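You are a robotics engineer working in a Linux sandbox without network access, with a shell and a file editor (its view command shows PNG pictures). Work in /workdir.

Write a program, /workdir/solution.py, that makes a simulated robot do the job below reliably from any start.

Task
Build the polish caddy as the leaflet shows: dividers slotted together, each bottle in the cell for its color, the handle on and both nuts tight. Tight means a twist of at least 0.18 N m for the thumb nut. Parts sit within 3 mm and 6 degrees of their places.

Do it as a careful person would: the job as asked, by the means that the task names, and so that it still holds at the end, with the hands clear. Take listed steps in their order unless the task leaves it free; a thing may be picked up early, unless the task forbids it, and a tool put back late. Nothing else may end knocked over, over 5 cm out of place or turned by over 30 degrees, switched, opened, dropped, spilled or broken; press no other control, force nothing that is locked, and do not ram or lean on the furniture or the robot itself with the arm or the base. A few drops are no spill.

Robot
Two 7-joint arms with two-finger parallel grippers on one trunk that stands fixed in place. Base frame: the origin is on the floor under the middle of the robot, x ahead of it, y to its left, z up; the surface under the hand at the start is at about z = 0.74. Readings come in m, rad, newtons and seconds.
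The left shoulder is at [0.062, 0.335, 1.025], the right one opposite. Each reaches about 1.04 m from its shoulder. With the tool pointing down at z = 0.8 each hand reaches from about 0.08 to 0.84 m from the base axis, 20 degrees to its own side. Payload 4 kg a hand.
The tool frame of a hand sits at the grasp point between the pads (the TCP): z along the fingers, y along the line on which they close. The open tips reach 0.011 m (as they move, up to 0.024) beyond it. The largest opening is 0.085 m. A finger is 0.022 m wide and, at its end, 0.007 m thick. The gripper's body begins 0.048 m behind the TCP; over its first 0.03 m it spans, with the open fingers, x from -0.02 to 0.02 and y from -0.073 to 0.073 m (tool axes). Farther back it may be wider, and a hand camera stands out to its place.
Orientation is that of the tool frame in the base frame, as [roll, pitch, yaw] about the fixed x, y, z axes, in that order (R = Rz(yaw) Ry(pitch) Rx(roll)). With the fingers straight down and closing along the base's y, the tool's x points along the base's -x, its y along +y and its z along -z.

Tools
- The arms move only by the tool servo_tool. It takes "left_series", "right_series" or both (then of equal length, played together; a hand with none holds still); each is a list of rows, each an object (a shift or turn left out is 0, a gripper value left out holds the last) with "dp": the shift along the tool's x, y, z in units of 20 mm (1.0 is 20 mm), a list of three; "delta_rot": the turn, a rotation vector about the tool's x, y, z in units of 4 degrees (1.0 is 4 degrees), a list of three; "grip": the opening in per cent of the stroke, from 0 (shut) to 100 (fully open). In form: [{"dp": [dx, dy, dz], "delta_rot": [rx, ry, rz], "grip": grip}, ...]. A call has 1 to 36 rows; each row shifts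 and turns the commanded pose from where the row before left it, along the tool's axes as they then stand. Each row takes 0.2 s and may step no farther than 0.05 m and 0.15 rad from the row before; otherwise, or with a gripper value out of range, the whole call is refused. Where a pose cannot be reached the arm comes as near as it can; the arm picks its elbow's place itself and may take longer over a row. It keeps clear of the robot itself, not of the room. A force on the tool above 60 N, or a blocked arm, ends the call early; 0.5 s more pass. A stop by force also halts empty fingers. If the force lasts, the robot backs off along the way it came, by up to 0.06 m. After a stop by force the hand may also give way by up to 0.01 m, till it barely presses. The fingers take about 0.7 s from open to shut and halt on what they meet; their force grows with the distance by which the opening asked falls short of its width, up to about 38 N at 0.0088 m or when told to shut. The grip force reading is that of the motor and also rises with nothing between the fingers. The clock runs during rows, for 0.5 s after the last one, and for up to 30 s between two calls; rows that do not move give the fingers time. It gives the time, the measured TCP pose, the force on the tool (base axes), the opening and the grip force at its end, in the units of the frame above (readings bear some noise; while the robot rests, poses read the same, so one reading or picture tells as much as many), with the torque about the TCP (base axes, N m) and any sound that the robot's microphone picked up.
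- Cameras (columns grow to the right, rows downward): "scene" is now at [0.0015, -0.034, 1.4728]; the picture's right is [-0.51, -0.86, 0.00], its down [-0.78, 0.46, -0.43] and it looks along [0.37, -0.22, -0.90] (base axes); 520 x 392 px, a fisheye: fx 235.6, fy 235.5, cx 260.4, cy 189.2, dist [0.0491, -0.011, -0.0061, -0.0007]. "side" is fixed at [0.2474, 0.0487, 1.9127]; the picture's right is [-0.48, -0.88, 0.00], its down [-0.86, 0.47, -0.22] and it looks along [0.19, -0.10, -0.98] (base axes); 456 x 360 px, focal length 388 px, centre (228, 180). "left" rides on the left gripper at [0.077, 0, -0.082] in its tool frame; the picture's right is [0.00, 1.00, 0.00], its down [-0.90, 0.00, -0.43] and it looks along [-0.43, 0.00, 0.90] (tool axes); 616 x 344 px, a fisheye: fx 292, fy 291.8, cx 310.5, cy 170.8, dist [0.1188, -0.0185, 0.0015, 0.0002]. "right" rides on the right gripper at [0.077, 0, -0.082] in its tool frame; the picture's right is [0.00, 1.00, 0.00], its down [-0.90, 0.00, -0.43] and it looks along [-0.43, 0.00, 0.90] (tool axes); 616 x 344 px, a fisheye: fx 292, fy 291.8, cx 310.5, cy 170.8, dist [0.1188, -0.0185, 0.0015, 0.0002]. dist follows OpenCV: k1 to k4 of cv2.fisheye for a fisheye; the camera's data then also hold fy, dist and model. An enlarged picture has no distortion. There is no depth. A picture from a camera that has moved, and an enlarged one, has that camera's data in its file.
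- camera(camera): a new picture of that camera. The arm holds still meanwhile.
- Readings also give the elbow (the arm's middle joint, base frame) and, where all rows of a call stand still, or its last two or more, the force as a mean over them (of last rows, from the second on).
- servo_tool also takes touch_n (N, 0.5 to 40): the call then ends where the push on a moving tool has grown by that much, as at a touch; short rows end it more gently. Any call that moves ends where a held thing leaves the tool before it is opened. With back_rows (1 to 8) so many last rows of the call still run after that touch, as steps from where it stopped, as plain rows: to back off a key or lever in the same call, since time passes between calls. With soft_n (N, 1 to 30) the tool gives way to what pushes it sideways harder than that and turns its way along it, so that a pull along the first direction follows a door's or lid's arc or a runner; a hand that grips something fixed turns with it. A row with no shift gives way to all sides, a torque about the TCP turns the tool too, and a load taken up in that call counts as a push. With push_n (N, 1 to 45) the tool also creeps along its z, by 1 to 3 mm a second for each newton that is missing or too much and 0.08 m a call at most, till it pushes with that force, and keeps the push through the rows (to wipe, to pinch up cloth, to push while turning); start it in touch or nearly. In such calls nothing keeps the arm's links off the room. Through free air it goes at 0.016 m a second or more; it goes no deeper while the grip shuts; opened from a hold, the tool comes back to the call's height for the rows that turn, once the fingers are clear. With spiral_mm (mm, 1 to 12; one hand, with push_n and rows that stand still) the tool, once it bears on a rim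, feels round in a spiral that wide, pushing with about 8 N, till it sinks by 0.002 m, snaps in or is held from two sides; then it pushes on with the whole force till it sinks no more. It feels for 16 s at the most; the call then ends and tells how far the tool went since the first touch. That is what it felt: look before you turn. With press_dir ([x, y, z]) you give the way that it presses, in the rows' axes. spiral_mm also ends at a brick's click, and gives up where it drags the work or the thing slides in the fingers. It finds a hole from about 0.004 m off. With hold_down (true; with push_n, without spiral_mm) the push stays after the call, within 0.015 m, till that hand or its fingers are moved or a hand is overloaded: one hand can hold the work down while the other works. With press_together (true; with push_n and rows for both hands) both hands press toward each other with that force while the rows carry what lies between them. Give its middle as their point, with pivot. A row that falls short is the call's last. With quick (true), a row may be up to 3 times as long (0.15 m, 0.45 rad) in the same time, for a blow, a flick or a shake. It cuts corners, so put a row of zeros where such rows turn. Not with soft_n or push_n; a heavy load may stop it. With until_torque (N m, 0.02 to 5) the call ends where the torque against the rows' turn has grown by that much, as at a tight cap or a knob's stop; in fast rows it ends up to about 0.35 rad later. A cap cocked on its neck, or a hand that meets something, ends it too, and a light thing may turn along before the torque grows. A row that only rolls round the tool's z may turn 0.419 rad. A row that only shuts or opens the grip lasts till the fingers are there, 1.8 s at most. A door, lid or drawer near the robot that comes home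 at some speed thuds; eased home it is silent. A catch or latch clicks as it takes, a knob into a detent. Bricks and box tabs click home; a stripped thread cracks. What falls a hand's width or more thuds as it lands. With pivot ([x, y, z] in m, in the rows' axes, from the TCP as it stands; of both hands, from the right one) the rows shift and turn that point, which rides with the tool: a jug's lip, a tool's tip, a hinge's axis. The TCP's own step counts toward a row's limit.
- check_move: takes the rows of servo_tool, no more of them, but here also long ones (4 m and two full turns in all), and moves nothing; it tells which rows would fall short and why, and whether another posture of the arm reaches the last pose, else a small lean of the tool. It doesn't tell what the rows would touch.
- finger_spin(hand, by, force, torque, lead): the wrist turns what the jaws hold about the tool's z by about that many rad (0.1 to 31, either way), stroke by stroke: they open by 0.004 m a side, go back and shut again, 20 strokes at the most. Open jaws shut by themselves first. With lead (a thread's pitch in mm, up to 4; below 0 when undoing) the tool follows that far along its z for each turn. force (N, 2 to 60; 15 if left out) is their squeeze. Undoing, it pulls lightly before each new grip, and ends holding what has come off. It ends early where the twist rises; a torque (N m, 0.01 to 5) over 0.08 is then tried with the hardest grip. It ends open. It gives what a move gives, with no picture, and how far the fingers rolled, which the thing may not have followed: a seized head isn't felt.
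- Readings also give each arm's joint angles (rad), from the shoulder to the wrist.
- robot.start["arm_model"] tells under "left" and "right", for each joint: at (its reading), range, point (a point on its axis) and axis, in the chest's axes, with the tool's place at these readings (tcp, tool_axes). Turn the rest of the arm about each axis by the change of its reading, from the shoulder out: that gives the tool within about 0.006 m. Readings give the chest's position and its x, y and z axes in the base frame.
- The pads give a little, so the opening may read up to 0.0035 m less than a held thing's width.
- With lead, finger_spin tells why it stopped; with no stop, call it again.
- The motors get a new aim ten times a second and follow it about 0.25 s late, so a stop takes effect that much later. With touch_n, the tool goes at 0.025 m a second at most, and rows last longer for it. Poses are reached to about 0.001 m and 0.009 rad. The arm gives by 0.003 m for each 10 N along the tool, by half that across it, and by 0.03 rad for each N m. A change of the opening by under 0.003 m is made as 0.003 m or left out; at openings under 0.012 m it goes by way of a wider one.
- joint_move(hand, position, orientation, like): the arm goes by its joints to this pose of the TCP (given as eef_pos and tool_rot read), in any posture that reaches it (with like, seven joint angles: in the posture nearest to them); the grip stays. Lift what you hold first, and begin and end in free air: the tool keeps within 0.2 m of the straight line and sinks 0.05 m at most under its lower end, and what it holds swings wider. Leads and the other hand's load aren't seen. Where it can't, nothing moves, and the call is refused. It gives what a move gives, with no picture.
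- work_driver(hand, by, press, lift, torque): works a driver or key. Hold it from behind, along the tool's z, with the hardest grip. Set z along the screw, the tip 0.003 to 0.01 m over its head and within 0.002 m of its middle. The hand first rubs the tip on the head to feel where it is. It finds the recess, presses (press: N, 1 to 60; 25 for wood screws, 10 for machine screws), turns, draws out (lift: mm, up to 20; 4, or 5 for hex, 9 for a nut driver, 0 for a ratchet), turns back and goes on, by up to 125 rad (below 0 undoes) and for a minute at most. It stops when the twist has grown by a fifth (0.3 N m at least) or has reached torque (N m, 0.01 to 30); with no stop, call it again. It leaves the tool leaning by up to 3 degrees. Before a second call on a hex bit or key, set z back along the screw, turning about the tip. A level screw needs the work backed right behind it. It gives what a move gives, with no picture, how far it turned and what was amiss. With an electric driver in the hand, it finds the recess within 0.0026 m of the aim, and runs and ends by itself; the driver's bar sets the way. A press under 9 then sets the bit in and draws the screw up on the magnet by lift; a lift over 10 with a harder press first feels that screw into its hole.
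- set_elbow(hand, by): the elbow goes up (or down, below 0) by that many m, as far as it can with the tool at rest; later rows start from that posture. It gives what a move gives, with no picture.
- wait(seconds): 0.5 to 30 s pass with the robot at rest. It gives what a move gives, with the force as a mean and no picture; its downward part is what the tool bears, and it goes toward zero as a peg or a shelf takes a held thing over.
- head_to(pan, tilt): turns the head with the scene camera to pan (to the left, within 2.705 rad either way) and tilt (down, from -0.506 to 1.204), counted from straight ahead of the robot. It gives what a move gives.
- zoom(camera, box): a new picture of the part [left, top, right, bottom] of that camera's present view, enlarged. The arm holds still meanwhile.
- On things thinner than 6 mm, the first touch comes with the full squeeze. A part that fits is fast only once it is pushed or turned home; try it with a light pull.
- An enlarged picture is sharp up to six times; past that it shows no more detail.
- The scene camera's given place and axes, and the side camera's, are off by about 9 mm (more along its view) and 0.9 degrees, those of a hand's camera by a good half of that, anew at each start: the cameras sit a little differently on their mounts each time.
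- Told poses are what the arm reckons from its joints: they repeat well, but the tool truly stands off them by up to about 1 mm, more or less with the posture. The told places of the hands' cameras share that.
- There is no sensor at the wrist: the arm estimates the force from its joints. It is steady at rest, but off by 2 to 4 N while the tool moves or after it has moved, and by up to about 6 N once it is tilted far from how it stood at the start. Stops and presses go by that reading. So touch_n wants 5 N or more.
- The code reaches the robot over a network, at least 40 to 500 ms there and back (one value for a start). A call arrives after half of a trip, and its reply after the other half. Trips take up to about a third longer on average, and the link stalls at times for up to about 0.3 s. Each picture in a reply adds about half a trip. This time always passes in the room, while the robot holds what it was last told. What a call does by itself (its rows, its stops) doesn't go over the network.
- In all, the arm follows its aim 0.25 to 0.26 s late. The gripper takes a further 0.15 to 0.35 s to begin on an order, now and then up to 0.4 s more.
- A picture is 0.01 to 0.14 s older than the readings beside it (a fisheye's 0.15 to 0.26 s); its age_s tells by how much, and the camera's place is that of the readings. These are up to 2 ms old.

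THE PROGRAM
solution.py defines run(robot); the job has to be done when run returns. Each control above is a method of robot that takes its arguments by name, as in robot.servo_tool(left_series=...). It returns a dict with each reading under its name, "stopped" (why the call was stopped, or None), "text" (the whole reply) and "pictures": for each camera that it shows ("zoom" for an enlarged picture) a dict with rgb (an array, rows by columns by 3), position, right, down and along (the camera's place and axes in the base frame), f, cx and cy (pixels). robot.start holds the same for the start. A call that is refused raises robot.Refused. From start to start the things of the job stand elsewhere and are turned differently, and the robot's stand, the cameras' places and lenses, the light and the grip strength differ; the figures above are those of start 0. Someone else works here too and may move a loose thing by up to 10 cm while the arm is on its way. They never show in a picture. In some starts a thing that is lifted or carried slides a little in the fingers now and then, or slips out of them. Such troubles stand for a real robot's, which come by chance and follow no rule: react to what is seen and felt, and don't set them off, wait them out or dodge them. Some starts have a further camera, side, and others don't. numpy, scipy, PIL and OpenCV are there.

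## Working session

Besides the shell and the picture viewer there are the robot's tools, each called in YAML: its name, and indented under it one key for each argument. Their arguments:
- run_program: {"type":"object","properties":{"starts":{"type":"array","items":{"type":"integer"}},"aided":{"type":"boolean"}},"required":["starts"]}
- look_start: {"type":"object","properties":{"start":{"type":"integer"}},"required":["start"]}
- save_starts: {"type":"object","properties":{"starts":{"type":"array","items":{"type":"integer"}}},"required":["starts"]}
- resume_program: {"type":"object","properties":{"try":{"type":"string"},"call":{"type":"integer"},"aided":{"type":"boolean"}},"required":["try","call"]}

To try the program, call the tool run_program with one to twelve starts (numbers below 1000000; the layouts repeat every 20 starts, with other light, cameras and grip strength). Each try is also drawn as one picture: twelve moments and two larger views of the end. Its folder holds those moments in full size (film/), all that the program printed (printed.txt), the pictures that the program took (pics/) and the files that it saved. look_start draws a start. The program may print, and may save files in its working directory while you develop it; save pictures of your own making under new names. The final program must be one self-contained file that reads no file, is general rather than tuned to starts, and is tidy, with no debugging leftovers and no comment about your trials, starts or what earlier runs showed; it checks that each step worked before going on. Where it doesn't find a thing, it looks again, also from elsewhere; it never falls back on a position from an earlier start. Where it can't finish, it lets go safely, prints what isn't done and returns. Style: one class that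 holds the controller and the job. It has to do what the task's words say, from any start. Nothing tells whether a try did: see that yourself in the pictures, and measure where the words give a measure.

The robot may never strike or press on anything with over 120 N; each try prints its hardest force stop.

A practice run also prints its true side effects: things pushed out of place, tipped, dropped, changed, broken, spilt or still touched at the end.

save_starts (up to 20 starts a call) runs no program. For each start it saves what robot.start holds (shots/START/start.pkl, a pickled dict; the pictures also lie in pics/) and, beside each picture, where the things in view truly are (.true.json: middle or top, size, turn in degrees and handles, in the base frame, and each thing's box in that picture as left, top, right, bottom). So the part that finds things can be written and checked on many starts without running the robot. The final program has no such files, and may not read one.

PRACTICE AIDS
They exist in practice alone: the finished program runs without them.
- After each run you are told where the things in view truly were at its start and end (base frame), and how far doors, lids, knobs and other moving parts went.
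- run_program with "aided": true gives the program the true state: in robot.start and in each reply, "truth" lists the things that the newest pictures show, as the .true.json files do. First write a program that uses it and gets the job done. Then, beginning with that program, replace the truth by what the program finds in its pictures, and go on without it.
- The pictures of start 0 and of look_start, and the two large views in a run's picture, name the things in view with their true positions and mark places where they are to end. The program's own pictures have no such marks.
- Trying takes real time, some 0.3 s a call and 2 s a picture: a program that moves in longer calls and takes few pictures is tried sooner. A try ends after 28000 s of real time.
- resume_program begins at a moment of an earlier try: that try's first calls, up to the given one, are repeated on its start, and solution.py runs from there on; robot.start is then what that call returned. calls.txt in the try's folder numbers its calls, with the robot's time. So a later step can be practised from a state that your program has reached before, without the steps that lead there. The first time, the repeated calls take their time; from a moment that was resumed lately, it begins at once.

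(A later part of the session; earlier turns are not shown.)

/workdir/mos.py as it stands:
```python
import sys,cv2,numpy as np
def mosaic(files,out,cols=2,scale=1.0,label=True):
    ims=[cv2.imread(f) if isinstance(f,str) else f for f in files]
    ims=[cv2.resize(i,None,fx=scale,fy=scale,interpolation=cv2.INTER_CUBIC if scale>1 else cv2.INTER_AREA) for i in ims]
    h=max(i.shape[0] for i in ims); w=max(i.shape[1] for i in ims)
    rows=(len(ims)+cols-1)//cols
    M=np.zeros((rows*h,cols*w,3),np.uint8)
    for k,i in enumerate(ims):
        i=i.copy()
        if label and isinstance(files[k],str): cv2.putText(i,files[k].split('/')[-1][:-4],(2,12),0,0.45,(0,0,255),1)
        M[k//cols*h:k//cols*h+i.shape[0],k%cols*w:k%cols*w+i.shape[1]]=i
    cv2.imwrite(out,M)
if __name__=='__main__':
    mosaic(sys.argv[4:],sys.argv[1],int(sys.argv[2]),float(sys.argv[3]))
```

```bash
cd /workdir; ps aux | grep -c rp1; tail -3 /tmp/rp_2.txt; ls runs | tail -3; tail -5 solution.py; python3 unused.py solution.py | head
```

```text
1
28.9 #412 short tilt 76 z32 True err 1 0 0 0.88/1.28 0.56/0.78 0.71/0.69 46s
29.40 #653 short tilt 0 z19 True err 1 0 0 0.86/1.57 0.63/0.78 0.65/0.81 46s
28 28 []
029_start49
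029_start50
029_start51
def run(robot):
    c=Dev(robot); t0=time.time()
    try: c.build()
    except Exception: log(traceback.format_exc()); print(traceback.format_exc()[-400:])
    log('END',c.state['time_s'],c.calls,time.time()-t0,[p.name for p in c.parts if not p.done])
unused method __init__
unused func run
unused local shot raw
unused local gauge p0
369
```

run_program:
  starts: [100,101,102,103,104,105,106,107,108,109]

```text
start 100: the program ran to its end; ended at 1821 s after 1372 calls; force stops 0; side effects: none; picture: runs/030_start100/film.png
truly, at the start (base frame, m): caddy base middle [0.365, -0.08, 0.759], turned 89.0 degrees; long divider middle [0.612, 0.225, 0.767], turned -84.0 degrees; short divider middle [0.557, 0.278, 0.767], turned -84.0 degrees; short divider middle [0.568, 0.163, 0.767], turned -84.0 degrees; short divider middle [0.507, 0.273, 0.767], turned -84.0 degrees; short divider middle [0.518, 0.158, 0.767], turned -84.0 degrees; gel polish bottle middle [0.36, -0.448, 0.778], turned 141.0 degrees; gel polish bottle middle [0.575, -0.31, 0.778], turned 156.0 degrees; gel polish bottle middle [0.298, -0.569, 0.778], turned 84.0 degrees; gel polish bottle middle [0.393, -0.374, 0.778], turned 101.0 degrees; gel polish bottle middle [0.458, -0.414, 0.778], turned -82.0 degrees; gel polish bottle middle [0.46, -0.266, 0.778], turned -147.0 degrees; gel polish bottle middle [0.493, -0.327, 0.778], turned -20.0 degrees; gel polish bottle middle [0.532, -0.226, 0.778], turned 26.0 degrees; gel polish bottle middle [0.464, -0.12, 0.778], turned 131.0 degrees; gel polish bottle middle [0.76, -0.177, 0.778], turned -148.0 degrees
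truly, at the end (base frame, m): caddy base middle [0.365, -0.079, 0.759], turned 90.0 degrees; long divider middle [0.365, -0.079, 0.773], turned -90.0 degrees; short divider middle [0.365, -0.1, 0.773], turned 0.0 degrees; short divider middle [0.365, -0.139, 0.773], turned 0.0 degrees; short divider middle [0.365, -0.019, 0.773], turned 0.0 degrees; short divider middle [0.365, -0.059, 0.773], turned 0.0 degrees; gel polish bottle middle [0.385, -0.16, 0.792], turned -166.0 degrees; gel polish bottle middle [0.385, -0.121, 0.792], turned 106.0 degrees; gel polish bottle middle [0.385, -0.08, 0.792], turned 176.0 degrees; gel polish bottle middle [0.386, -0.04, 0.792], turned 66.0 degrees; gel polish bottle middle [0.386, 0.0, 0.792], turned -19.0 degrees; gel polish bottle middle [0.346, -0.159, 0.792], turned -133.0 degrees; gel polish bottle middle [0.345, -0.119, 0.792], turned 33.0 degrees; gel polish bottle middle [0.345, -0.08, 0.792], turned 68.0 degrees; gel polish bottle middle [0.346, -0.038, 0.792], turned 166.0 degrees; gel polish bottle middle [0.345, 0.0, 0.792], turned -88.0 degrees
The caddy is built.

start 101: the program ran to its end; ended at 1997 s after 1613 calls; force stops 0; side effects: none; picture: runs/030_start101/film.png
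truly, at the start (base frame, m): caddy base middle [0.522, -0.004, 0.759], turned -87.0 degrees; long divider middle [0.568, 0.318, 0.767], turned -89.0 degrees; short divider middle [0.518, 0.376, 0.767], turned -89.0 degrees; short divider middle [0.519, 0.26, 0.767], turned -89.0 degrees; short divider middle [0.468, 0.375, 0.767], turned -89.0 degrees; short divider middle [0.469, 0.259, 0.767], turned -89.0 degrees; gel polish bottle middle [0.405, -0.244, 0.778], turned 73.0 degrees; gel polish bottle middle [0.367, -0.05, 0.778], turned -153.0 degrees; gel polish bottle middle [0.424, -0.177, 0.778], turned 131.0 degrees; gel polish bottle middle [0.694, -0.414, 0.778], turned 21.0 degrees; gel polish bottle middle [0.692, -0.144, 0.778], turned 77.0 degrees; gel polish bottle middle [0.55, -0.241, 0.778], turned -26.0 degrees; gel polish bottle middle [0.587, -0.391, 0.778], turned -70.0 degrees; gel polish bottle middle [0.627, -0.291, 0.778], turned 26.0 degrees; gel polish bottle middle [0.452, -0.347, 0.778], turned 67.0 degrees; gel polish bottle middle [0.368, 0.011, 0.778], turned -23.0 degrees
truly, at the end (base frame, m): caddy base middle [0.523, -0.004, 0.759], turned -87.0 degrees; long divider middle [0.523, -0.004, 0.773], turned -87.0 degrees; short divider middle [0.522, 0.017, 0.773], turned -177.0 degrees; short divider middle [0.52, 0.056, 0.773], turned 3.0 degrees; short divider middle [0.526, -0.064, 0.773], turned -177.0 degrees; short divider middle [0.524, -0.024, 0.773], turned 3.0 degrees; gel polish bottle middle [0.498, 0.076, 0.792], turned -146.0 degrees; gel polish bottle middle [0.5, 0.036, 0.792], turned -144.0 degrees; gel polish bottle middle [0.502, -0.005, 0.792], turned 161.0 degrees; gel polish bottle middle [0.505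, -0.044, 0.792], turned 82.0 degrees; gel polish bottle middle [0.505, -0.085, 0.792], turned -143.0 degrees; gel polish bottle middle [0.538, 0.077, 0.792], turned 11.0 degrees; gel polish bottle middle [0.541, 0.037, 0.792], turned 0.0 degrees; gel polish bottle middle [0.543, -0.003, 0.792], turned 81.0 degrees; gel polish bottle middle [0.544, -0.042, 0.792], turned 128.0 degrees; gel polish bottle middle [0.547, -0.083, 0.792], turned -1.0 degrees
The caddy is built.

start 102: the program ran to its end; ended at 1923 s after 1466 calls; force stops 0; side effects: none; picture: runs/030_start102/film.png
truly, at the start (base frame, m): caddy base middle [0.359, -0.133, 0.759], turned -97.0 degrees; long divider middle [0.46, 0.17, 0.767], turned -90.0 degrees; short divider middle [0.41, 0.228, 0.767], turned -90.0 degrees; short divider middle [0.41, 0.112, 0.767], turned -90.0 degrees; short divider middle [0.36, 0.228, 0.767], turned -90.0 degrees; short divider middle [0.36, 0.112, 0.767], turned -90.0 degrees; gel polish bottle middle [0.377, -0.456, 0.778], turned 22.0 degrees; gel polish bottle middle [0.478, -0.248, 0.778], turned -65.0 degrees; gel polish bottle middle [0.451, -0.52, 0.778], turned 174.0 degrees; gel polish bottle middle [0.297, -0.647, 0.778], turned 43.0 degrees; gel polish bottle middle [0.473, -0.314, 0.778], turned -45.0 degrees; gel polish bottle middle [0.278, -0.497, 0.778], turned -143.0 degrees; gel polish bottle middle [0.532, -0.417, 0.778], turned 118.0 degrees; gel polish bottle middle [0.277, -0.372, 0.778], turned -129.0 degrees; gel polish bottle middle [0.376, -0.582, 0.778], turned 97.0 degrees; gel polish bottle middle [0.464, -0.407, 0.778], turned -44.0 degrees
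truly, at the end (base frame, m): caddy base middle [0.359, -0.133, 0.759], turned -97.0 degrees; long divider middle [0.359, -0.133, 0.773], turned -97.0 degrees; short divider middle [0.362, -0.113, 0.773], turned -7.0 degrees; short divider middle [0.366, -0.073, 0.773], turned 173.0 degrees; short divider middle [0.352, -0.193, 0.773], turned 173.0 degrees; short divider middle [0.356, -0.153, 0.773], turned 173.0 degrees; gel polish bottle middle [0.349, -0.051, 0.792], turned 65.0 degrees; gel polish bottle middle [0.345, -0.091, 0.792], turned -45.0 degrees; gel polish bottle middle [0.34, -0.132, 0.792], turned -112.0 degrees; gel polish bottle middle [0.334, -0.17, 0.792], turned 140.0 degrees; gel polish bottle middle [0.33, -0.21, 0.792], turned -11.0 degrees; gel polish bottle middle [0.388, -0.056, 0.792], turned -67.0 degrees; gel polish bottle middle [0.384, -0.096, 0.792], turned -179.0 degrees; gel polish bottle middle [0.38, -0.135, 0.792], turned 170.0 degrees; gel polish bottle middle [0.374, -0.175, 0.792], turned -173.0 degrees; gel polish bottle middle [0.37, -0.215, 0.792], turned 23.0 degrees
The caddy is built.

start 103: the program ran to its end; ended at 2209 s after 1699 calls; force stops 0; side effects: none; picture: runs/030_start103/film.png
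truly, at the start (base frame, m): caddy base middle [0.539, -0.127, 0.759], turned -89.0 degrees; long divider middle [0.499, 0.21, 0.767], turned -73.0 degrees; short divider middle [0.434, 0.251, 0.767], turned -73.0 degrees; short divider middle [0.468, 0.14, 0.767], turned -73.0 degrees; short divider middle [0.386, 0.237, 0.767], turned -73.0 degrees; short divider middle [0.42, 0.126, 0.767], turned -73.0 degrees; gel polish bottle middle [0.528, -0.495, 0.778], turned -150.0 degrees; gel polish bottle middle [0.365, -0.568, 0.778], turned 171.0 degrees; gel polish bottle middle [0.429, -0.548, 0.778], turned -21.0 degrees; gel polish bottle middle [0.71, -0.261, 0.778], turned 116.0 degrees; gel polish bottle middle [0.413, -0.378, 0.778], turned -107.0 degrees; gel polish bottle middle [0.38, -0.315, 0.778], turned 146.0 degrees; gel polish bottle middle [0.582, -0.356, 0.778], turned 3.0 degrees; gel polish bottle middle [0.766, -0.295, 0.778], turned 95.0 degrees; gel polish bottle middle [0.616, -0.514, 0.778], turned 53.0 degrees; gel polish bottle middle [0.38, 0.004, 0.778], turned 117.0 degrees
truly, at the end (base frame, m): caddy base middle [0.552, -0.122, 0.759], turned -92.0 degrees; long divider middle [0.552, -0.122, 0.773], turned -92.0 degrees; short divider middle [0.553, -0.102, 0.773], turned -2.0 degrees; short divider middle [0.554, -0.062, 0.773], turned -2.0 degrees; short divider middle [0.549, -0.182, 0.773], turned 178.0 degrees; short divider middle [0.551, -0.142, 0.773], turned 178.0 degrees; gel polish bottle middle [0.533, -0.042, 0.792], turned -96.0 degrees; gel polish bottle middle [0.533, -0.08, 0.792], turned 163.0 degrees; gel polish bottle middle [0.531, -0.121, 0.792], turned 60.0 degrees; gel polish bottle middle [0.53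, -0.161, 0.792], turned 140.0 degrees; gel polish bottle middle [0.529, -0.202, 0.792], turned -50.0 degrees; gel polish bottle middle [0.574, -0.043, 0.792], turned 175.0 degrees; gel polish bottle middle [0.573, -0.083, 0.792], turned 45.0 degrees; gel polish bottle middle [0.571, -0.123, 0.792], turned 130.0 degrees; gel polish bottle middle [0.571, -0.162, 0.792], turned 108.0 degrees; gel polish bottle middle [0.568, -0.202, 0.792], turned 132.0 degrees
The caddy is built.

start 104: the program ran to its end; ended at 2521 s after 1743 calls; force stops 0; side effects: none; picture: runs/030_start104/film.png
truly, at the start (base frame, m): caddy base middle [0.584, -0.019, 0.759], turned 94.0 degrees; long divider middle [0.604, 0.298, 0.767], turned -81.0 degrees; short divider middle [0.546, 0.348, 0.767], turned -81.0 degrees; short divider middle [0.563, 0.233, 0.767], turned -81.0 degrees; short divider middle [0.496, 0.34, 0.767], turned -81.0 degrees; short divider middle [0.514, 0.226, 0.767], turned -81.0 degrees; gel polish bottle middle [0.577, -0.535, 0.778], turned -70.0 degrees; gel polish bottle middle [0.695, -0.226, 0.778], turned 66.0 degrees; gel polish bottle middle [0.485, -0.412, 0.778], turned 79.0 degrees; gel polish bottle middle [0.462, -0.028, 0.778], turned -126.0 degrees; gel polish bottle middle [0.417, -0.366, 0.778], turned -117.0 degrees; gel polish bottle middle [0.636, -0.396, 0.778], turned -39.0 degrees; gel polish bottle middle [0.456, -0.088, 0.778], turned 69.0 degrees; gel polish bottle middle [0.492, -0.328, 0.778], turned -33.0 degrees; gel polish bottle middle [0.488, -0.259, 0.778], turned 172.0 degrees; gel polish bottle middle [0.389, -0.011, 0.778], turned 110.0 degrees
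truly, at the end (base frame, m): caddy base middle [0.601, 0.0, 0.759], turned 100.0 degrees; long divider middle [0.602, 0.0, 0.773], turned -80.0 degrees; short divider middle [0.605, -0.02, 0.773], turned 10.0 degrees; short divider middle [0.612, -0.059, 0.773], turned 10.0 degrees; short divider middle [0.591, 0.059, 0.773], turned 10.0 degrees; short divider middle [0.598, 0.02, 0.773], turned 11.0 degrees; gel polish bottle middle [0.636, -0.076, 0.792], turned -16.0 degrees; gel polish bottle middle [0.627, -0.037, 0.792], turned 113.0 degrees; gel polish bottle middle [0.621, 0.003, 0.792], turned 152.0 degrees; gel polish bottle middle [0.613, 0.044, 0.792], turned -115.0 degrees; gel polish bottle middle [0.607, 0.081, 0.792], turned -61.0 degrees; gel polish bottle middle [0.596, -0.083, 0.792], turned -8.0 degrees; gel polish bottle middle [0.589, -0.044, 0.792], turned 106.0 degrees; gel polish bottle middle [0.581, -0.005, 0.792], turned 35.0 degrees; gel polish bottle middle [0.574, 0.036, 0.792], turned -125.0 degrees; gel polish bottle middle [0.567, 0.074, 0.792], turned 116.0 degrees
The caddy is built.

start 105: the program ran to its end; ended at 839 s after 219 calls; force stops 0; side effects: none; picture: runs/030_start105/film.png
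truly, at the start (base frame, m): caddy base middle [0.414, 0.01, 0.759], turned -91.0 degrees; long divider middle [0.51, 0.35, 0.767], turned -93.0 degrees; short divider middle [0.463, 0.41, 0.767], turned -93.0 degrees; short divider middle [0.458, 0.294, 0.767], turned -93.0 degrees; short divider middle [0.413, 0.413, 0.767], turned -93.0 degrees; short divider middle [0.408, 0.297, 0.767], turned -93.0 degrees; gel polish bottle middle [0.455, -0.384, 0.778], turned -53.0 degrees; gel polish bottle middle [0.338, -0.353, 0.778], turned -1.0 degrees; gel polish bottle middle [0.433, -0.228, 0.778], turned 178.0 degrees; gel polish bottle middle [0.267, -0.166, 0.778], turned -89.0 degrees; gel polish bottle middle [0.266, -0.426, 0.778], turned -61.0 degrees; gel polish bottle middle [0.409, -0.454, 0.778], turned -114.0 degrees; gel polish bottle middle [0.302, -0.49, 0.778], turned 125.0 degrees; gel polish bottle middle [0.356, -0.249, 0.778], turned -94.0 degrees; gel polish bottle middle [0.316, -0.095, 0.778], turned 107.0 degrees; gel polish bottle middle [0.578, -0.239, 0.778], turned -174.0 degrees
truly, at the end (base frame, m): caddy base middle [0.414, 0.01, 0.759], turned -91.0 degrees; long divider middle [0.556, 0.313, 0.746], turned -101.0 degrees; short divider middle [0.463, 0.41, 0.767], turned -93.0 degrees; short divider middle [0.458, 0.294, 0.767], turned -93.0 degrees; short divider middle [0.413, 0.413, 0.767], turned -93.0 degrees; short divider middle [0.408, 0.297, 0.767], turned -93.0 degrees; gel polish bottle middle [0.455, -0.384, 0.778], turned -53.0 degrees; gel polish bottle middle [0.338, -0.353, 0.778], turned -1.0 degrees; gel polish bottle middle [0.433, -0.228, 0.778], turned 178.0 degrees; gel polish bottle middle [0.267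, -0.166, 0.778], turned -89.0 degrees; gel polish bottle middle [0.266, -0.426, 0.778], turned -61.0 degrees; gel polish bottle middle [0.409, -0.454, 0.778], turned -114.0 degrees; gel polish bottle middle [0.302, -0.49, 0.778], turned 125.0 degrees; gel polish bottle middle [0.356, -0.249, 0.778], turned -94.0 degrees; gel polish bottle middle [0.316, -0.095, 0.778], turned 107.0 degrees; gel polish bottle middle [0.578, -0.239, 0.778], turned -174.0 degrees
Stopped: the long divider does not go into its place.
Not done: long divider, short divider 1, short divider 2, short divider 3, short divider 4, pink bottle, purple bottle, blue bottle, white bottle, black bottle, red bottle, orange bottle, yellow bottle, green bottle, teal bottle, handle, nut 1, nut 2.

start 106: the program ran to its end; ended at 2492 s after 1775 calls; force stops 0; side effects: none; picture: runs/030_start106/film.png
truly, at the start (base frame, m): caddy base middle [0.624, -0.059, 0.759], turned 88.0 degrees; long divider middle [0.704, 0.344, 0.767], turned -88.0 degrees; short divider middle [0.652, 0.4, 0.767], turned -88.0 degrees; short divider middle [0.657, 0.284, 0.767], turned -88.0 degrees; short divider middle [0.602, 0.398, 0.767], turned -88.0 degrees; short divider middle [0.607, 0.282, 0.767], turned -88.0 degrees; gel polish bottle middle [0.66, -0.323, 0.778], turned -35.0 degrees; gel polish bottle middle [0.758, -0.276, 0.778], turned -166.0 degrees; gel polish bottle middle [0.583, -0.43, 0.778], turned 152.0 degrees; gel polish bottle middle [0.532, -0.26, 0.778], turned -178.0 degrees; gel polish bottle middle [0.511, -0.004, 0.778], turned 111.0 degrees; gel polish bottle middle [0.76, -0.432, 0.778], turned -70.0 degrees; gel polish bottle middle [0.863,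 -0.098, 0.778], turned -149.0 degrees; gel polish bottle middle [0.468, -0.107, 0.778], turned -14.0 degrees; gel polish bottle middle [0.515, -0.476, 0.778], turned 84.0 degrees; gel polish bottle middle [0.449, -0.463, 0.778], turned -136.0 degrees
truly, at the end (base frame, m): caddy base middle [0.637, -0.049, 0.759], turned 91.0 degrees; long divider middle [0.637, -0.049, 0.773], turned -89.0 degrees; short divider middle [0.638, -0.069, 0.773], turned -179.0 degrees; short divider middle [0.639, -0.109, 0.773], turned 1.0 degrees; short divider middle [0.636, 0.011, 0.773], turned -179.0 degrees; short divider middle [0.637, -0.029, 0.773], turned 1.0 degrees; gel polish bottle middle [0.658, -0.128, 0.792], turned -21.0 degrees; gel polish bottle middle [0.659, -0.088, 0.792], turned -130.0 degrees; gel polish bottle middle [0.658, -0.047, 0.792], turned 119.0 degrees; gel polish bottle middle [0.656, -0.008, 0.792], turned 128.0 degrees; gel polish bottle middle [0.655, 0.032, 0.792], turned 110.0 degrees; gel polish bottle middle [0.619, -0.129, 0.792], turned -42.0 degrees; gel polish bottle middle [0.619, -0.09, 0.792], turned 103.0 degrees; gel polish bottle middle [0.618, -0.05, 0.792], turned 22.0 degrees; gel polish bottle middle [0.616, -0.01, 0.792], turned 155.0 degrees; gel polish bottle middle [0.614, 0.031, 0.792], turned -59.0 degrees
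The caddy is built.

start 107: the program ran to its end; ended at 988 s after 433 calls; force stops 0; side effects: none; picture: runs/030_start107/film.png
truly, at the start (base frame, m): caddy base middle [0.471, 0.055, 0.759], turned 83.0 degrees; long divider middle [0.501, 0.371, 0.767], turned -92.0 degrees; short divider middle [0.453, 0.431, 0.767], turned -92.0 degrees; short divider middle [0.449, 0.315, 0.767], turned -92.0 degrees; short divider middle [0.403, 0.432, 0.767], turned -92.0 degrees; short divider middle [0.399, 0.316, 0.767], turned -92.0 degrees; gel polish bottle middle [0.414, -0.307, 0.778], turned 134.0 degrees; gel polish bottle middle [0.48, -0.335, 0.778], turned 166.0 degrees; gel polish bottle middle [0.488, -0.227, 0.778], turned -107.0 degrees; gel polish bottle middle [0.313, -0.411, 0.778], turned -64.0 degrees; gel polish bottle middle [0.387, -0.388, 0.778], turned -164.0 degrees; gel polish bottle middle [0.346, -0.188, 0.778], turned 95.0 degrees; gel polish bottle middle [0.561, -0.474, 0.778], turned -146.0 degrees; gel polish bottle middle [0.634, -0.208, 0.778], turned 21.0 degrees; gel polish bottle middle [0.406, -0.473, 0.778], turned 148.0 degrees; gel polish bottle middle [0.352, -0.247, 0.778], turned 81.0 degrees
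truly, at the end (base frame, m): caddy base middle [0.471, 0.055, 0.759], turned 83.0 degrees; long divider middle [0.471, 0.056, 0.773], turned 83.0 degrees; short divider middle [0.468, 0.036, 0.773], turned 173.0 degrees; short divider middle [0.463, -0.004, 0.773], turned -7.0 degrees; short divider middle [0.49, 0.185, 0.764], turned 174.0 degrees; short divider middle [0.473, 0.076, 0.773], turned -7.0 degrees; gel polish bottle middle [0.414, -0.307, 0.778], turned 134.0 degrees; gel polish bottle middle [0.48, -0.335, 0.778], turned 166.0 degrees; gel polish bottle middle [0.488, -0.227, 0.778], turned -107.0 degrees; gel polish bottle middle [0.313, -0.411, 0.778], turned -64.0 degrees; gel polish bottle middle [0.387, -0.388, 0.778], turned -164.0 degrees; gel polish bottle middle [0.346, -0.188, 0.778], turned 95.0 degrees; gel polish bottle middle [0.561, -0.474, 0.778], turned -146.0 degrees; gel polish bottle middle [0.634, -0.208, 0.778], turned 21.0 degrees; gel polish bottle middle [0.406, -0.473, 0.778], turned 148.0 degrees; gel polish bottle middle [0.352, -0.247, 0.778], turned 81.0 degrees
Stopped: the short divider 4 does not go into its place.
Not done: short divider 4, pink bottle, purple bottle, blue bottle, white bottle, black bottle, red bottle, orange bottle, yellow bottle, green bottle, teal bottle, handle, nut 1, nut 2.

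start 108: the program ran to its end; ended at 2611 s after 1787 calls; force stops 0; side effects: none; picture: runs/030_start108/film.png
truly, at the start (base frame, m): caddy base middle [0.58, -0.028, 0.759], turned -94.0 degrees; long divider middle [0.587, 0.384, 0.767], turned -54.0 degrees; short divider middle [0.513, 0.401, 0.767], turned -54.0 degrees; short divider middle [0.582, 0.308, 0.767], turned -54.0 degrees; short divider middle [0.472, 0.371, 0.767], turned -54.0 degrees; short divider middle [0.541, 0.278, 0.767], turned -54.0 degrees; gel polish bottle middle [0.482, -0.228, 0.778], turned 36.0 degrees; gel polish bottle middle [0.483, -0.067, 0.778], turned -117.0 degrees; gel polish bottle middle [0.496, -0.385, 0.778], turned 144.0 degrees; gel polish bottle middle [0.521, -0.488, 0.778], turned -87.0 degrees; gel polish bottle middle [0.658, -0.266, 0.778], turned 100.0 degrees; gel polish bottle middle [0.371, -0.188, 0.778], turned -120.0 degrees; gel polish bottle middle [0.714, -0.249, 0.778], turned 68.0 degrees; gel polish bottle middle [0.564, -0.308, 0.778], turned 23.0 degrees; gel polish bottle middle [0.444, -0.481, 0.778], turned -113.0 degrees; gel polish bottle middle [0.738, -0.432, 0.778], turned 70.0 degrees
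truly, at the end (base frame, m): caddy base middle [0.583, -0.025, 0.759], turned -92.0 degrees; long divider middle [0.583, -0.025, 0.773], turned -92.0 degrees; short divider middle [0.584, -0.005, 0.773], turned -2.0 degrees; short divider middle [0.586, 0.035, 0.773], turned -2.0 degrees; short divider middle [0.581, -0.085, 0.773], turned 178.0 degrees; short divider middle [0.582, -0.045, 0.773], turned -3.0 degrees; gel polish bottle middle [0.565, 0.057, 0.792], turned 40.0 degrees; gel polish bottle middle [0.564, 0.015, 0.792], turned -125.0 degrees; gel polish bottle middle [0.564, -0.024, 0.792], turned 101.0 degrees; gel polish bottle middle [0.561, -0.065, 0.792], turned 68.0 degrees; gel polish bottle middle [0.559, -0.104, 0.792], turned 130.0 degrees; gel polish bottle middle [0.606, 0.055, 0.792], turned -93.0 degrees; gel polish bottle middle [0.605, 0.014, 0.792], turned 113.0 degrees; gel polish bottle middle [0.603, -0.026, 0.792], turned 82.0 degrees; gel polish bottle middle [0.601, -0.066, 0.792], turned -31.0 degrees; gel polish bottle middle [0.599, -0.104, 0.792], turned 138.0 degrees
The caddy is built.

start 109: the program ran to its end; ended at 1785 s after 1408 calls; force stops 0; side effects: none; picture: runs/030_start109/film.png
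truly, at the start (base frame, m): caddy base middle [0.471, -0.166, 0.759], turned -88.0 degrees; long divider middle [0.424, 0.189, 0.767], turned -97.0 degrees; short divider middle [0.382, 0.253, 0.767], turned -97.0 degrees; short divider middle [0.367, 0.138, 0.767], turned -97.0 degrees; short divider middle [0.332, 0.259, 0.767], turned -97.0 degrees; short divider middle [0.318, 0.144, 0.767], turned -97.0 degrees; gel polish bottle middle [0.33, -0.527, 0.778], turned -98.0 degrees; gel polish bottle middle [0.485, -0.61, 0.778], turned -130.0 degrees; gel polish bottle middle [0.733, -0.207, 0.778], turned 111.0 degrees; gel polish bottle middle [0.523, -0.405, 0.778], turned 18.0 degrees; gel polish bottle middle [0.445, -0.494, 0.778], turned 2.0 degrees; gel polish bottle middle [0.315, -0.3, 0.778], turned -14.0 degrees; gel polish bottle middle [0.375, -0.268, 0.778], turned -44.0 degrees; gel polish bottle middle [0.395, -0.389, 0.778], turned 131.0 degrees; gel polish bottle middle [0.305, -0.638, 0.778], turned 67.0 degrees; gel polish bottle middle [0.58, -0.523, 0.778], turned 90.0 degrees
truly, at the end (base frame, m): caddy base middle [0.472, -0.164, 0.759], turned -86.0 degrees; long divider middle [0.472, -0.164, 0.773], turned -86.0 degrees; short divider middle [0.471, -0.144, 0.773], turned -176.0 degrees; short divider middle [0.467, -0.104, 0.773], turned -176.0 degrees; short divider middle [0.477, -0.224, 0.773], turned -176.0 degrees; short divider middle [0.474, -0.184, 0.773], turned -176.0 degrees; gel polish bottle middle [0.445, -0.086, 0.792], turned -31.0 degrees; gel polish bottle middle [0.449, -0.124, 0.792], turned -45.0 degrees; gel polish bottle middle [0.452, -0.166, 0.792], turned 143.0 degrees; gel polish bottle middle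 [0.456, -0.205, 0.792], turned 82.0 degrees; gel polish bottle middle [0.458, -0.245, 0.792], turned 75.0 degrees; gel polish bottle middle [0.485, -0.084, 0.792], turned 6.0 degrees; gel polish bottle middle [0.489, -0.122, 0.792], turned 3.0 degrees; gel polish bottle middle [0.492, -0.163, 0.792], turned -162.0 degrees; gel polish bottle middle [0.496, -0.203, 0.792], turned -175.0 degrees; gel polish bottle middle [0.498, -0.243, 0.792], turned 178.0 degrees
The caddy is built.
```

```bash
cd /workdir; cp -r src src_030; cat ev.py; cat lg.sh; cat runs/030_start105/log.txt | cut -c1-220 | tail -80
```

```text
import sys,re,glob
# ev.py RUN [starts] : anomalies only
run=sys.argv[1]; fs=[f'runs/{run}_start{i}/log.txt' for i in sys.argv[2:]] or sorted(glob.glob(f'runs/{run}_start*/log.txt'),key=lambda f:int(re.search(r'start(\d+)',f)[1]))
for f in fs:
    out=[]; part=''; last=None; surveyed=False
    def add(s):
        global last
        if part!=last: out.append(f'|{part}:'); last=part
        out.append(s)
    for l in open(f):
        l=l.strip()
        if l.startswith('SURVEY'): surveyed=True
        if m:=re.match(r'PLAN #(\d+) t\d+ (.*) at .*?\) (\w)',l):
            p=m[2].replace(' bottle','').replace('short divider ','s').replace(' divider','').replace(' ','')
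            if p==part: add('again'+m[3].upper()+m[1])
            part=p
            if 'stop' in l: add('relay')
        elif m:=re.match(r'\[(\d+)\].*confirm (.*) False ([\d.]+)',l): add(f'c!{m[2].split()[0]}[{m[1]}]{m[3]}')
        elif m:=re.match(r'\[(\d+)\].*gauge FAIL base ([\d.]+).*body ([\d.]+)',l): add(f'g![{m[1]}]{m[2]}/{m[3]}')
        elif m:=re.match(r'#\d+ insert False height (.*)',l): add(f'ins!{float(m[1]):.0f}')
        elif 'LOST' in l: add('LOST'+l.split()[0]+l[l.index('('):].replace(' ',''))
        elif 'pick False' in l: add('pick!')
        elif 'sits False' in l: add('sits!')
        elif 'screw False' in l: add('screw!')
        elif m:=re.match(r'locate (.*) (True|False)',l):
            if surveyed or m[2]=='False': add(f'loc{"+" if m[2]=="True" else "!"}{m[1].split()[0]}')
        elif l.startswith('calibrate False'): add('cal!')
        elif l.startswith('TRAVEL') and 'False' in l: add('travel!')
        elif 'left the tool' in l: add('DROP'+l.split()[0])
        elif 'thud' in l or 'crack' in l: add('SOUND'+l.split()[0])
        elif l.startswith('#') and 'stopped' in l and 'changed' not in l: add('STOP'+l.split()[0])
        elif 'Traceback' in l: add('CRASH')
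        elif l.startswith('END'): out.append('END '+' '.join(x[:5] for x in l.split()[1:4]))
    s=' '.join(out); s=re.sub(r'( \S+)\1+',lambda m:m[1]+'*%d'%(len(m[0])//len(m[1])),s)
    print(re.search(r'start(\d+)',f)[1],s[:900])
#!/bin/bash
# lg.sh RUN : condensed log
grep -v "  lower\|locate.*True" runs/$1/log.txt | sed -E 's/stopped in row ([0-9]+) \([a-z]+ hand\): the force on the tool changed.*/touch r\1/; s/ +/ /g; s/\[ /[/g' | cut -c1-${2:-190}
  locate teal bottle True (265.4,-425.8,-0.0,18.6) tilt 0
  locate nut 1 True (597.2,206.5,0.0,4.5) tilt 0
  locate nut 2 True (337.4,466.9,-0.0,2.3) tilt 0
  locate white bottle True (315.6,-95.8,0.0,-13.3) tilt 0
  lettering left 89 0.024
SURVEY 77.8 (413.8,9.8,0.0,-90.8) (461.3,352.0,-0.0,-92.7)
PLAN #50 t78 long divider at (511.2,350.8,8.0,-92.7) left g4/9 w3 lean 0 effort 2.9 
  [2] #54 confirm rack True 0.82/207 moved [1.03 0.07 0.02]
  [3] #57 confirm rack True 0.86/229 moved [-0.22  0.02 -0.03]
  #60 pick True 0.0028
  #62 LOST long divider (505.5,297.9,161.7,63.4)
     #62 t129 left z204.9 hd63 w0.0 F[2.1, 0.5, 0.5] T[-0.05, 0.55, 0.0] stopped in row 4 (left hand): the held thing left the tool; the commanded pose is now the measured one 
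  TRAVEL left False [-364.94 -104.93  -83.9     0.41   -0.36 -154.22] [ 13.  27.  20.  92. -10.  63. -54.]
  [4] #73 inspect (572.9,309.3,5.8,-102.8) -> (538.8,316.6,11.4,79.2) tilt 104 match 0.93 merit 1.45
  [5] #76 inspect (556.2,257.8,14.4,72.5) -> (538.7,316.5,11.4,79.2) tilt 104 match 0.94 merit 1.46
  [6] #79 inspect (511.2,350.8,8.0,-92.7) -> (538.8,316.6,11.6,79.2) tilt 104 match 0.93 merit 1.48
  rummage long divider True (538.8,316.6,11.6,79.2) tilt 104 on None 91s
PLAN #79 t135 long divider at (538.8,316.6,11.6,79.2) NONE
  #79 DOUBT
  [8] #87 inspect (536.9,315.5,9.8,81.7) -> (538.7,316.6,11.4,79.2) tilt 104 match 0.93 merit 1.43
  [9] #90 inspect (526.2,265.4,2.9,80.3) -> (538.7,316.4,11.4,79.2) tilt 104 match 0.95 merit 1.45
  [10] #93 inspect (511.2,350.8,8.0,-92.7) -> (538.7,316.5,11.7,-100.8) tilt 104 match 0.93 merit 1.47
  rummage long divider True (538.7,316.5,11.7,-100.8) tilt 104 on None 103s
PLAN #93 t135 long divider at (538.7,316.5,11.7,-100.8) NONE
  #93 DOUBT
  [12] #101 inspect (536.9,315.5,9.8,81.7) -> (538.8,316.6,11.3,79.2) tilt 104 match 0.94 merit 1.45
  [13] #104 inspect (556.8,255.1,13.6,73.2) -> (538.7,316.4,11.3,-100.8) tilt 104 match 0.95 merit 1.45
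  [14] #107 inspect (511.2,350.8,8.0,-92.7) -> (538.7,316.5,11.7,79.2) tilt 104 match 0.94 merit 1.49
  rummage long divider True (538.7,316.5,11.7,79.2) tilt 104 on None 108s
PLAN #107 t135 long divider at (538.7,316.5,11.7,79.2) NONE
  #107 DOUBT
  [16] #115 inspect (536.9,315.5,9.8,81.7) -> (538.8,316.6,11.3,79.2) tilt 104 match 0.94 merit 1.44
  [17] #118 inspect (556.4,256.9,15.2,73.0) -> (538.7,316.4,11.3,79.2) tilt 104 match 0.94 merit 1.46
  [18] #121 inspect (511.2,350.8,8.0,-92.7) -> (538.7,316.5,11.7,-100.8) tilt 104 match 0.94 merit 1.48
  rummage long divider True (538.7,316.5,11.7,-100.8) tilt 104 on None 121s
PLAN #121 t135 long divider at (538.7,316.5,11.7,-100.8) NONE
  #121 DOUBT
  [20] #129 inspect (537.3,315.9,8.0,80.9) -> (538.7,316.6,11.4,79.2) tilt 104 match 0.93 merit 1.45
  [21] #132 inspect (526.2,265.4,2.9,80.3) -> (538.7,316.5,11.3,79.2) tilt 104 match 0.94 merit 1.45
  [22] #135 inspect (511.2,350.8,8.0,-92.7) -> (538.8,316.6,11.6,79.2) tilt 104 match 0.93 merit 1.49
  rummage long divider True (538.8,316.6,11.6,79.2) tilt 104 on None 131s
PLAN #135 t135 long divider at (538.8,316.6,11.6,79.2) NONE
  #135 DOUBT
  [24] #143 inspect (580.6,326.2,4.3,80.4) -> (538.8,316.5,11.4,79.2) tilt 104 match 0.94 merit 1.48
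  [25] #146 inspect (533.3,278.7,0.7,-97.8) -> (538.7,316.5,11.5,79.2) tilt 104 match 0.94 merit 1.46
  [26] #149 inspect (511.2,350.8,8.0,-92.7) -> (538.7,316.6,11.6,79.2) tilt 104 match 0.93 merit 1.49
  rummage long divider True (538.7,316.6,11.6,79.2) tilt 104 on None 136s
PLAN #149 t135 long divider at (538.7,316.6,11.6,79.2) NONE
  #149 DOUBT
  [28] #157 inspect (536.9,315.5,9.8,81.7) -> (538.8,316.5,11.4,79.2) tilt 104 match 0.94 merit 1.47
  [29] #160 inspect (556.8,255.1,13.6,73.2) -> (538.7,316.4,11.4,79.2) tilt 104 match 0.95 merit 1.46
  [30] #163 inspect (511.2,350.8,8.0,-92.7) -> (538.7,316.6,11.6,79.2) tilt 104 match 0.93 merit 1.48
  rummage long divider True (538.7,316.6,11.6,79.2) tilt 104 on None 162s
PLAN #163 t135 long divider at (538.7,316.6,11.6,79.2) NONE
  #163 DOUBT
  [32] #171 inspect (539.1,313.2,1.6,79.0) -> (538.7,316.6,11.5,79.2) tilt 104 match 0.93 merit 1.44
  [33] #174 inspect (526.2,265.4,2.9,80.3) -> (538.7,316.4,11.5,79.2) tilt 104 match 0.94 merit 1.45
  [34] #177 inspect (511.2,350.8,8.0,-92.7) -> (538.7,316.6,11.6,79.2) tilt 104 match 0.93 merit 1.50
  rummage long divider True (538.7,316.6,11.6,79.2) tilt 104 on None 144s
PLAN #177 t135 long divider at (538.7,316.6,11.6,79.2) NONE
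  #177 DOUBT
  [36] #185 inspect (536.9,315.5,9.8,81.7) -> (538.8,316.6,11.4,79.2) tilt 104 match 0.93 merit 1.44
  [37] #188 inspect (556.2,257.8,14.4,72.5) -> (538.7,316.5,11.3,-100.8) tilt 104 match 0.94 merit 1.44
  [38] #191 inspect (511.2,350.8,8.0,-92.7) -> (538.7,316.5,11.7,79.2) tilt 104 match 0.94 merit 1.50
  rummage long divider True (538.7,316.5,11.7,79.2) tilt 104 on None 108s
PLAN #191 t135 long divider at (538.7,316.5,11.7,79.2) NONE
  #191 DOUBT
  [40] #199 inspect (536.9,315.5,9.8,81.7) -> (538.8,316.6,11.5,79.2) tilt 104 match 0.93 merit 1.44
  [41] #202 inspect (526.2,265.4,2.9,80.3) -> (538.7,316.4,11.4,79.2) tilt 104 match 0.94 merit 1.45
  [42] #205 inspect (511.2,350.8,8.0,-92.7) -> (538.8,316.6,11.6,79.2) tilt 104 match 0.92 merit 1.49
  rummage long divider True (538.8,316.6,11.6,79.2) tilt 104 on None 105s
PLAN #205 t135 long divider at (538.8,316.6,11.6,79.2) NONE
  #205 DOUBT
  [44] #213 inspect (536.9,315.5,9.8,81.7) -> (538.8,316.6,11.4,79.2) tilt 104 match 0.94 merit 1.45
  [45] #216 inspect (556.4,256.9,15.2,73.0) -> (538.7,316.4,11.3,79.2) tilt 104 match 0.94 merit 1.45
  [46] #219 inspect (511.2,350.8,8.0,-92.7) -> (538.7,316.5,11.7,79.2) tilt 104 match 0.94 merit 1.48
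  rummage long divider True (538.7,316.5,11.7,79.2) tilt 104 on None 92s
PLAN #219 t135 long divider at (538.7,316.5,11.7,79.2) NONE
  #219 DOUBT
END 135.3 219 1680.9841403961182 ['long divider', 'short divider 1', 'short divider 2', 'short divider 3', 'short divider 4', 'pink bottle', 'purple bottle', 'blue bottle', 'white bottle', 'black bottle', 'red bottle', '
```

```bash
cd /workdir && grep -v "^      lower" runs/030_start107/log.txt | cut -c1-200 | tail -90
```

```text
     #194 t256 left z57.1 hd-8 w2.9 F[0.4, -0.1, -0.4] T[0.11, 0.28, 0.03] stopped in row 2 (left hand): the force on the tool changed by as much as was asked; the commanded pose now lies on the row's
  #194 insert True height 0.4
  [21] #200 gauge ok base 0.85/1157 [-0.67 -0.11 -0.02 -0.05] body 0.66/189 [ 0.19 -0.35 -1.64 -0.76  0.06  0.04] rel [ 0.29 -1.02 -1.62 -0.75  0.07  0.09]
  sits True
PLAN #209 t269 short divider 3 at (399.3,318.7,8.0,-92.1) left g13/18 w3 lean 0 effort 4.8 
  [23] #213 confirm rack True 0.80/238 moved [ 1.8  -0.44  0.07]
  [24] #216 confirm rack True 0.81/189 moved [-0.15  0.24  0.02]
  #219 pick True 0.0029
  [25] #226 gauge ok base 0.82/955 [-0.71  1.38  0.   -0.1 ] body 0.76/150 [-0.44  0.25  0.26  0.05 -0.07  0.07] rel [ 1.45  0.35 64.36 -0.06 -0.23 -0.02]
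  [26] #233 gauge ok base 0.82/870 [ 0.04 -0.11 -0.02 -0.08] body 0.78/187 [-0.18 -0.11 -0.65  0.03  0.24  0.08] rel [ 0.46  0.67 34.14  0.39 -0.47 -0.08]
  [27] #247 gauge ok base 0.84/898 [ 0.18  0.27 -0.01  0.01] body 0.78/193 [-0.13  0.02  0.06  0.01 -0.28  0.03] rel [ 0.32  0.01 20.41  0.4   0.2  -0.13]
     #248 t314 left z57.3 hd-7 w2.9 F[-0.1, -2.7, 0.5] T[0.31, 0.12, -0.04] stopped in row 6 (left hand): the force on the tool changed by as much as was asked; the commanded pose now lies on the row'
     #249 t316 left z57.3 hd-7 w2.9 F[0.3, -2.1, 0.3] T[0.24, 0.13, -0.06] stopped in row 2 (left hand): the force on the tool changed by as much as was asked; the commanded pose now lies on the row's
  #249 insert True height 0.7
  [28] #255 gauge ok base 0.85/1123 [-0.32 -0.42 -0.02  0.06] body 0.52/151 [ 0.04 -0.07  0.55 -0.37 -0.09  0.2 ] rel [ 0.44 -0.4   0.57 -0.36 -0.08  0.14]
  sits True
PLAN #264 t329 short divider 4 at (403.6,434.6,8.0,-92.1) left g4/18 w3 lean 0 effort 4.7 
  [30] #268 confirm rack True 0.81/203 moved [ 2.43 -0.11 -0.02]
  [31] #271 confirm rack True 0.82/199 moved [-0.1   0.08 -0.02]
  #274 pick True 0.0029
  #276 LOST short divider 4 (482.2,137.3,88.1,-1.8)
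     #276 t352 left z131.1 hd-2 w0.0 F[1.4, -1.6, -0.3] T[0.3, 0.24, -0.02] stopped in row 13 (left hand): the held thing left the tool; the commanded pose is now the measured one 
  TRAVEL left False [  0.35 -19.81 -10.1   -0.44  -0.04  -5.47] [ 23.  30.  -4. 101.   2.  48. -25.]
  [32] #287 inspect (490.9,170.0,17.5,177.7) -> (488.1,168.6,14.8,174.4) tilt 62 match 0.92 merit 1.42
  [33] #290 inspect (460.2,155.6,68.2,142.3) -> (488.2,168.6,14.8,174.4) tilt 62 match 0.92 merit 1.42
  [34] #293 inspect (403.6,434.6,8.0,-92.1) -> (438.6,380.4,29.0,-92.1) tilt 104 match 0.64 merit 0.76
  rummage short divider 4 True (488.2,168.6,14.8,174.4) tilt 62 on base 112s
PLAN #293 t359 short divider 4 at (488.2,168.6,14.8,174.4) NONE
  #293 DOUBT
  [36] #301 inspect (490.1,169.8,17.5,176.3) -> (488.1,168.6,14.8,174.4) tilt 62 match 0.92 merit 1.42
  [37] #304 inspect (466.2,157.4,59.9,140.2) -> (488.2,168.6,14.8,174.5) tilt 62 match 0.91 merit 1.40
  [38] #307 inspect (403.6,434.6,8.0,-92.1) -> (409.8,392.6,24.9,-92.0) tilt 92 match 0.66 merit 0.72
  rummage short divider 4 True (488.1,168.6,14.8,174.4) tilt 62 on base 107s
PLAN #307 t359 short divider 4 at (488.1,168.6,14.8,174.4) NONE
  #307 DOUBT
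  [40] #315 inspect (490.9,170.0,17.5,177.7) -> (488.2,168.6,14.8,174.4) tilt 62 match 0.91 merit 1.42
  [41] #318 inspect (460.2,155.6,68.2,142.3) -> (488.1,168.6,14.8,174.4) tilt 62 match 0.92 merit 1.42
  [42] #321 inspect (403.6,434.6,8.0,-92.1) -> (442.0,404.8,21.8,-92.5) tilt 89 match 0.56 merit 0.70
  rummage short divider 4 True (488.1,168.6,14.8,174.4) tilt 62 on base 129s
PLAN #321 t359 short divider 4 at (488.1,168.6,14.8,174.4) NONE
  #321 DOUBT
  [44] #329 inspect (490.9,170.0,17.5,177.7) -> (488.2,168.6,14.8,174.4) tilt 62 match 0.91 merit 1.42
  [45] #332 inspect (463.5,156.1,64.2,148.9) -> (488.3,168.5,14.7,174.5) tilt 62 match 0.93 merit 1.43
  [46] #335 inspect (403.6,434.6,8.0,-92.1) -> (410.5,402.5,23.1,87.8) tilt 91 match 0.63 merit 0.74
  rummage short divider 4 True (488.3,168.5,14.7,174.5) tilt 62 on base 125s
PLAN #335 t359 short divider 4 at (488.3,168.5,14.7,174.5) NONE
  #335 DOUBT
  [48] #343 inspect (490.9,170.0,17.5,177.7) -> (488.2,168.6,14.8,174.4) tilt 62 match 0.92 merit 1.42
  [49] #346 inspect (463.4,154.9,64.0,145.6) -> (487.8,169.0,15.4,173.7) tilt 62 match 0.93 merit 1.43
  [50] #349 inspect (403.6,434.6,8.0,-92.1) -> (409.7,385.2,24.2,87.9) tilt 92 match 0.65 merit 0.73
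  rummage short divider 4 True (487.8,169.0,15.4,173.7) tilt 62 on base 142s
PLAN #349 t359 short divider 4 at (487.8,169.0,15.4,173.7) NONE
  #349 DOUBT
  [52] #357 inspect (490.9,170.0,17.5,177.7) -> (488.2,168.6,14.8,174.4) tilt 62 match 0.92 merit 1.42
  [53] #360 inspect (467.5,158.0,60.0,147.0) -> (491.6,202.4,32.8,-6.2) tilt 118 match 0.90 merit 1.40
  [54] #363 inspect (403.6,434.6,8.0,-92.1) -> (404.6,404.2,21.2,-91.8) tilt 92 match 0.53 merit 0.68
  rummage short divider 4 True (488.2,168.6,14.8,174.4) tilt 62 on base 136s
PLAN #363 t359 short divider 4 at (488.2,168.6,14.8,174.4) NONE
  #363 DOUBT
  [56] #371 inspect (490.9,170.0,17.5,177.7) -> (488.1,168.6,14.9,174.4) tilt 62 match 0.92 merit 1.42
  [57] #374 inspect (468.0,159.8,63.5,-32.2) -> (487.9,168.6,15.0,173.8) tilt 62 match 0.93 merit 1.42
  [58] #377 inspect (403.6,434.6,8.0,-92.1) -> (441.8,395.6,21.8,88.5) tilt 90 match 0.59 merit 0.74
  rummage short divider 4 True (487.9,168.6,15.0,173.8) tilt 62 on base 95s
PLAN #377 t359 short divider 4 at (487.9,168.6,15.0,173.8) NONE
  #377 DOUBT
  [60] #385 inspect (490.9,170.0,17.5,177.7) -> (488.2,168.6,14.8,174.4) tilt 62 match 0.92 merit 1.42
  [61] #388 inspect (458.5,191.9,71.8,-38.7) -> (488.4,168.5,14.7,174.5) tilt 62 match 0.91 merit 1.41
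  [62] #391 inspect (403.6,434.6,8.0,-92.1) -> (410.2,398.8,23.7,87.9) tilt 92 match 0.63 merit 0.74
  rummage short divider 4 True (488.2,168.6,14.8,174.4) tilt 62 on base 95s
PLAN #391 t359 short divider 4 at (488.2,168.6,14.8,174.4) NONE
  #391 DOUBT
  [64] #399 inspect (490.2,169.7,18.0,177.3) -> (488.2,168.6,14.8,174.4) tilt 62 match 0.92 merit 1.42
  [65] #402 inspect (461.8,155.0,67.6,146.4) -> (488.0,168.8,15.1,174.0) tilt 62 match 0.92 merit 1.42
  [66] #405 inspect (403.6,434.6,8.0,-92.1) -> (442.0,403.2,21.9,-92.1) tilt 90 match 0.61 merit 0.77
  rummage short divider 4 True (488.2,168.6,14.8,174.4) tilt 62 on base 82s
PLAN #405 t359 short divider 4 at (488.2,168.6,14.8,174.4) NONE
  #405 DOUBT
  [68] #413 inspect (490.1,169.8,17.5,176.3) -> (488.3,168.6,14.8,174.5) tilt 62 match 0.92 merit 1.42
  [69] #416 inspect (452.7,154.9,71.2,145.5) -> (488.1,168.6,14.8,174.4) tilt 62 match 0.92 merit 1.43
  [70] #419 inspect (403.6,434.6,8.0,-92.1) -> (413.4,415.2,12.5,-92.0) tilt 31 match 0.71 merit 0.69
  rummage short divider 4 True (488.1,168.6,14.8,174.4) tilt 62 on base 83s
PLAN #419 t359 short divider 4 at (488.1,168.6,14.8,174.4) NONE
  #419 DOUBT
  [72] #427 inspect (490.2,169.7,18.0,177.3) -> (488.2,168.6,14.8,174.4) tilt 62 match 0.92 merit 1.41
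  [73] #430 inspect (466.2,157.4,59.9,140.2) -> (488.0,168.7,15.0,173.9) tilt 62 match 0.92 merit 1.42
  [74] #433 inspect (403.6,434.6,8.0,-92.1) -> (448.0,393.6,22.7,-92.1) tilt 88 match 0.63 merit 0.73
  rummage short divider 4 True (488.0,168.7,15.0,173.9) tilt 62 on base 81s
PLAN #433 t359 short divider 4 at (488.0,168.7,15.0,173.9) NONE
  #433 DOUBT
END 358.9 433 1818.0625336170197 ['short divider 4', 'pink bottle', 'purple bottle', 'blue bottle', 'white bottle', 'black bottle', 'red bottle', 'orange bottle', 'yellow bottle', 'green bottle', 'tea
```

```bash
cd /workdir && python3 ev.py 030; ls runs/030_start105/ | head -20; python3 mos.py /tmp/m.jpg 1 0.8 runs/030_start105/004_*.jpg runs/030_start107/032_*.jpg
```

```text
100 END 1821. 1372 2361.
101 |s1: ins!23 |s2: ins!11 ins!6 ins!24*3 ins!25 ins!24 againL374 |red: LOST#749(491.3,-52.5,110.7,23.6) DROP#749 travel! againR766 |teal: LOST#951(691.4,-143.8,111.6,8.6) DROP#951 travel! againR968 END 1996. 1613 2824.
102 |nut1: LOST#820(562.8,150.4,136.5,-66.9) DROP#820 travel! againR837 |nut2: c!nut[130]0.00 c!nut[131]0.00 pick! c!nut[132]0.00 loc+nut againR1180 END 1923. 1466 2508.
103 |long: ins!27 |green: LOST#691(709.5,-260.5,131.9,10.6) DROP#691 travel! againR708 |teal: LOST#761(411.6,-378.0,29.9,-0.2) DROP#761 pick! againR779 END 2208. 1699 3287.
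104 END 2520. 1743 3653.
105 |long: LOST#62(505.5,297.9,161.7,63.4) DROP#62 travel! againN79 againN93 againN107 againN121 againN135 againN149 againN163 againN177 againN191 againN205 againN219 END 135.3 219 1680.
106 |s1: ins!24*2 |nut1: ins!13 |nut2: ins!13 ins!19 ins!12 END 2491. 1775 3492.
107 |s4: LOST#276(482.2,137.3,88.1,-1.8) DROP#276 travel! againN293 againN307 againN321 againN335 againN349 againN363 againN377 againN391 againN405 againN419 againN433 END 358.9 433 1818.
108 |long: ins!30 ins!22 |s3: LOST#277(540.8,277.9,87.2,-53.6) DROP#277 travel! againL294 ins!28 |s4: pick! againL394 pick! againN423 againL447 againR485 ins!24 |green: LOST#912(520.4,-488.3,112.9,-16.0) DROP#912 travel! againR929 |nut2: g![170]0.87/0.28 ins!52 ins!13*3 END 2610. 1787 3600.
109 |s2: LOST#172(383.1,252.3,37.8,82.8) DROP#172 pick! againR190 END 1784. 1408 2448.
001_over.jpg
002.pkl
002_confirm_rack.jpg
003.pkl
003_confirm_rack.jpg
004_inspect_long_divider.jpg
005_inspect_long_divider.jpg
006_inspect_long_divider.jpg
007_over.jpg
008_inspect_long_divider.jpg
009_inspect_long_divider.jpg
010_inspect_long_divider.jpg
011_over.jpg
012_inspect_long_divider.jpg
013_inspect_long_divider.jpg
014_inspect_long_divider.jpg
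015_over.jpg
016_inspect_long_divider.jpg
017_inspect_long_divider.jpg
018_inspect_long_divider.jpg
```

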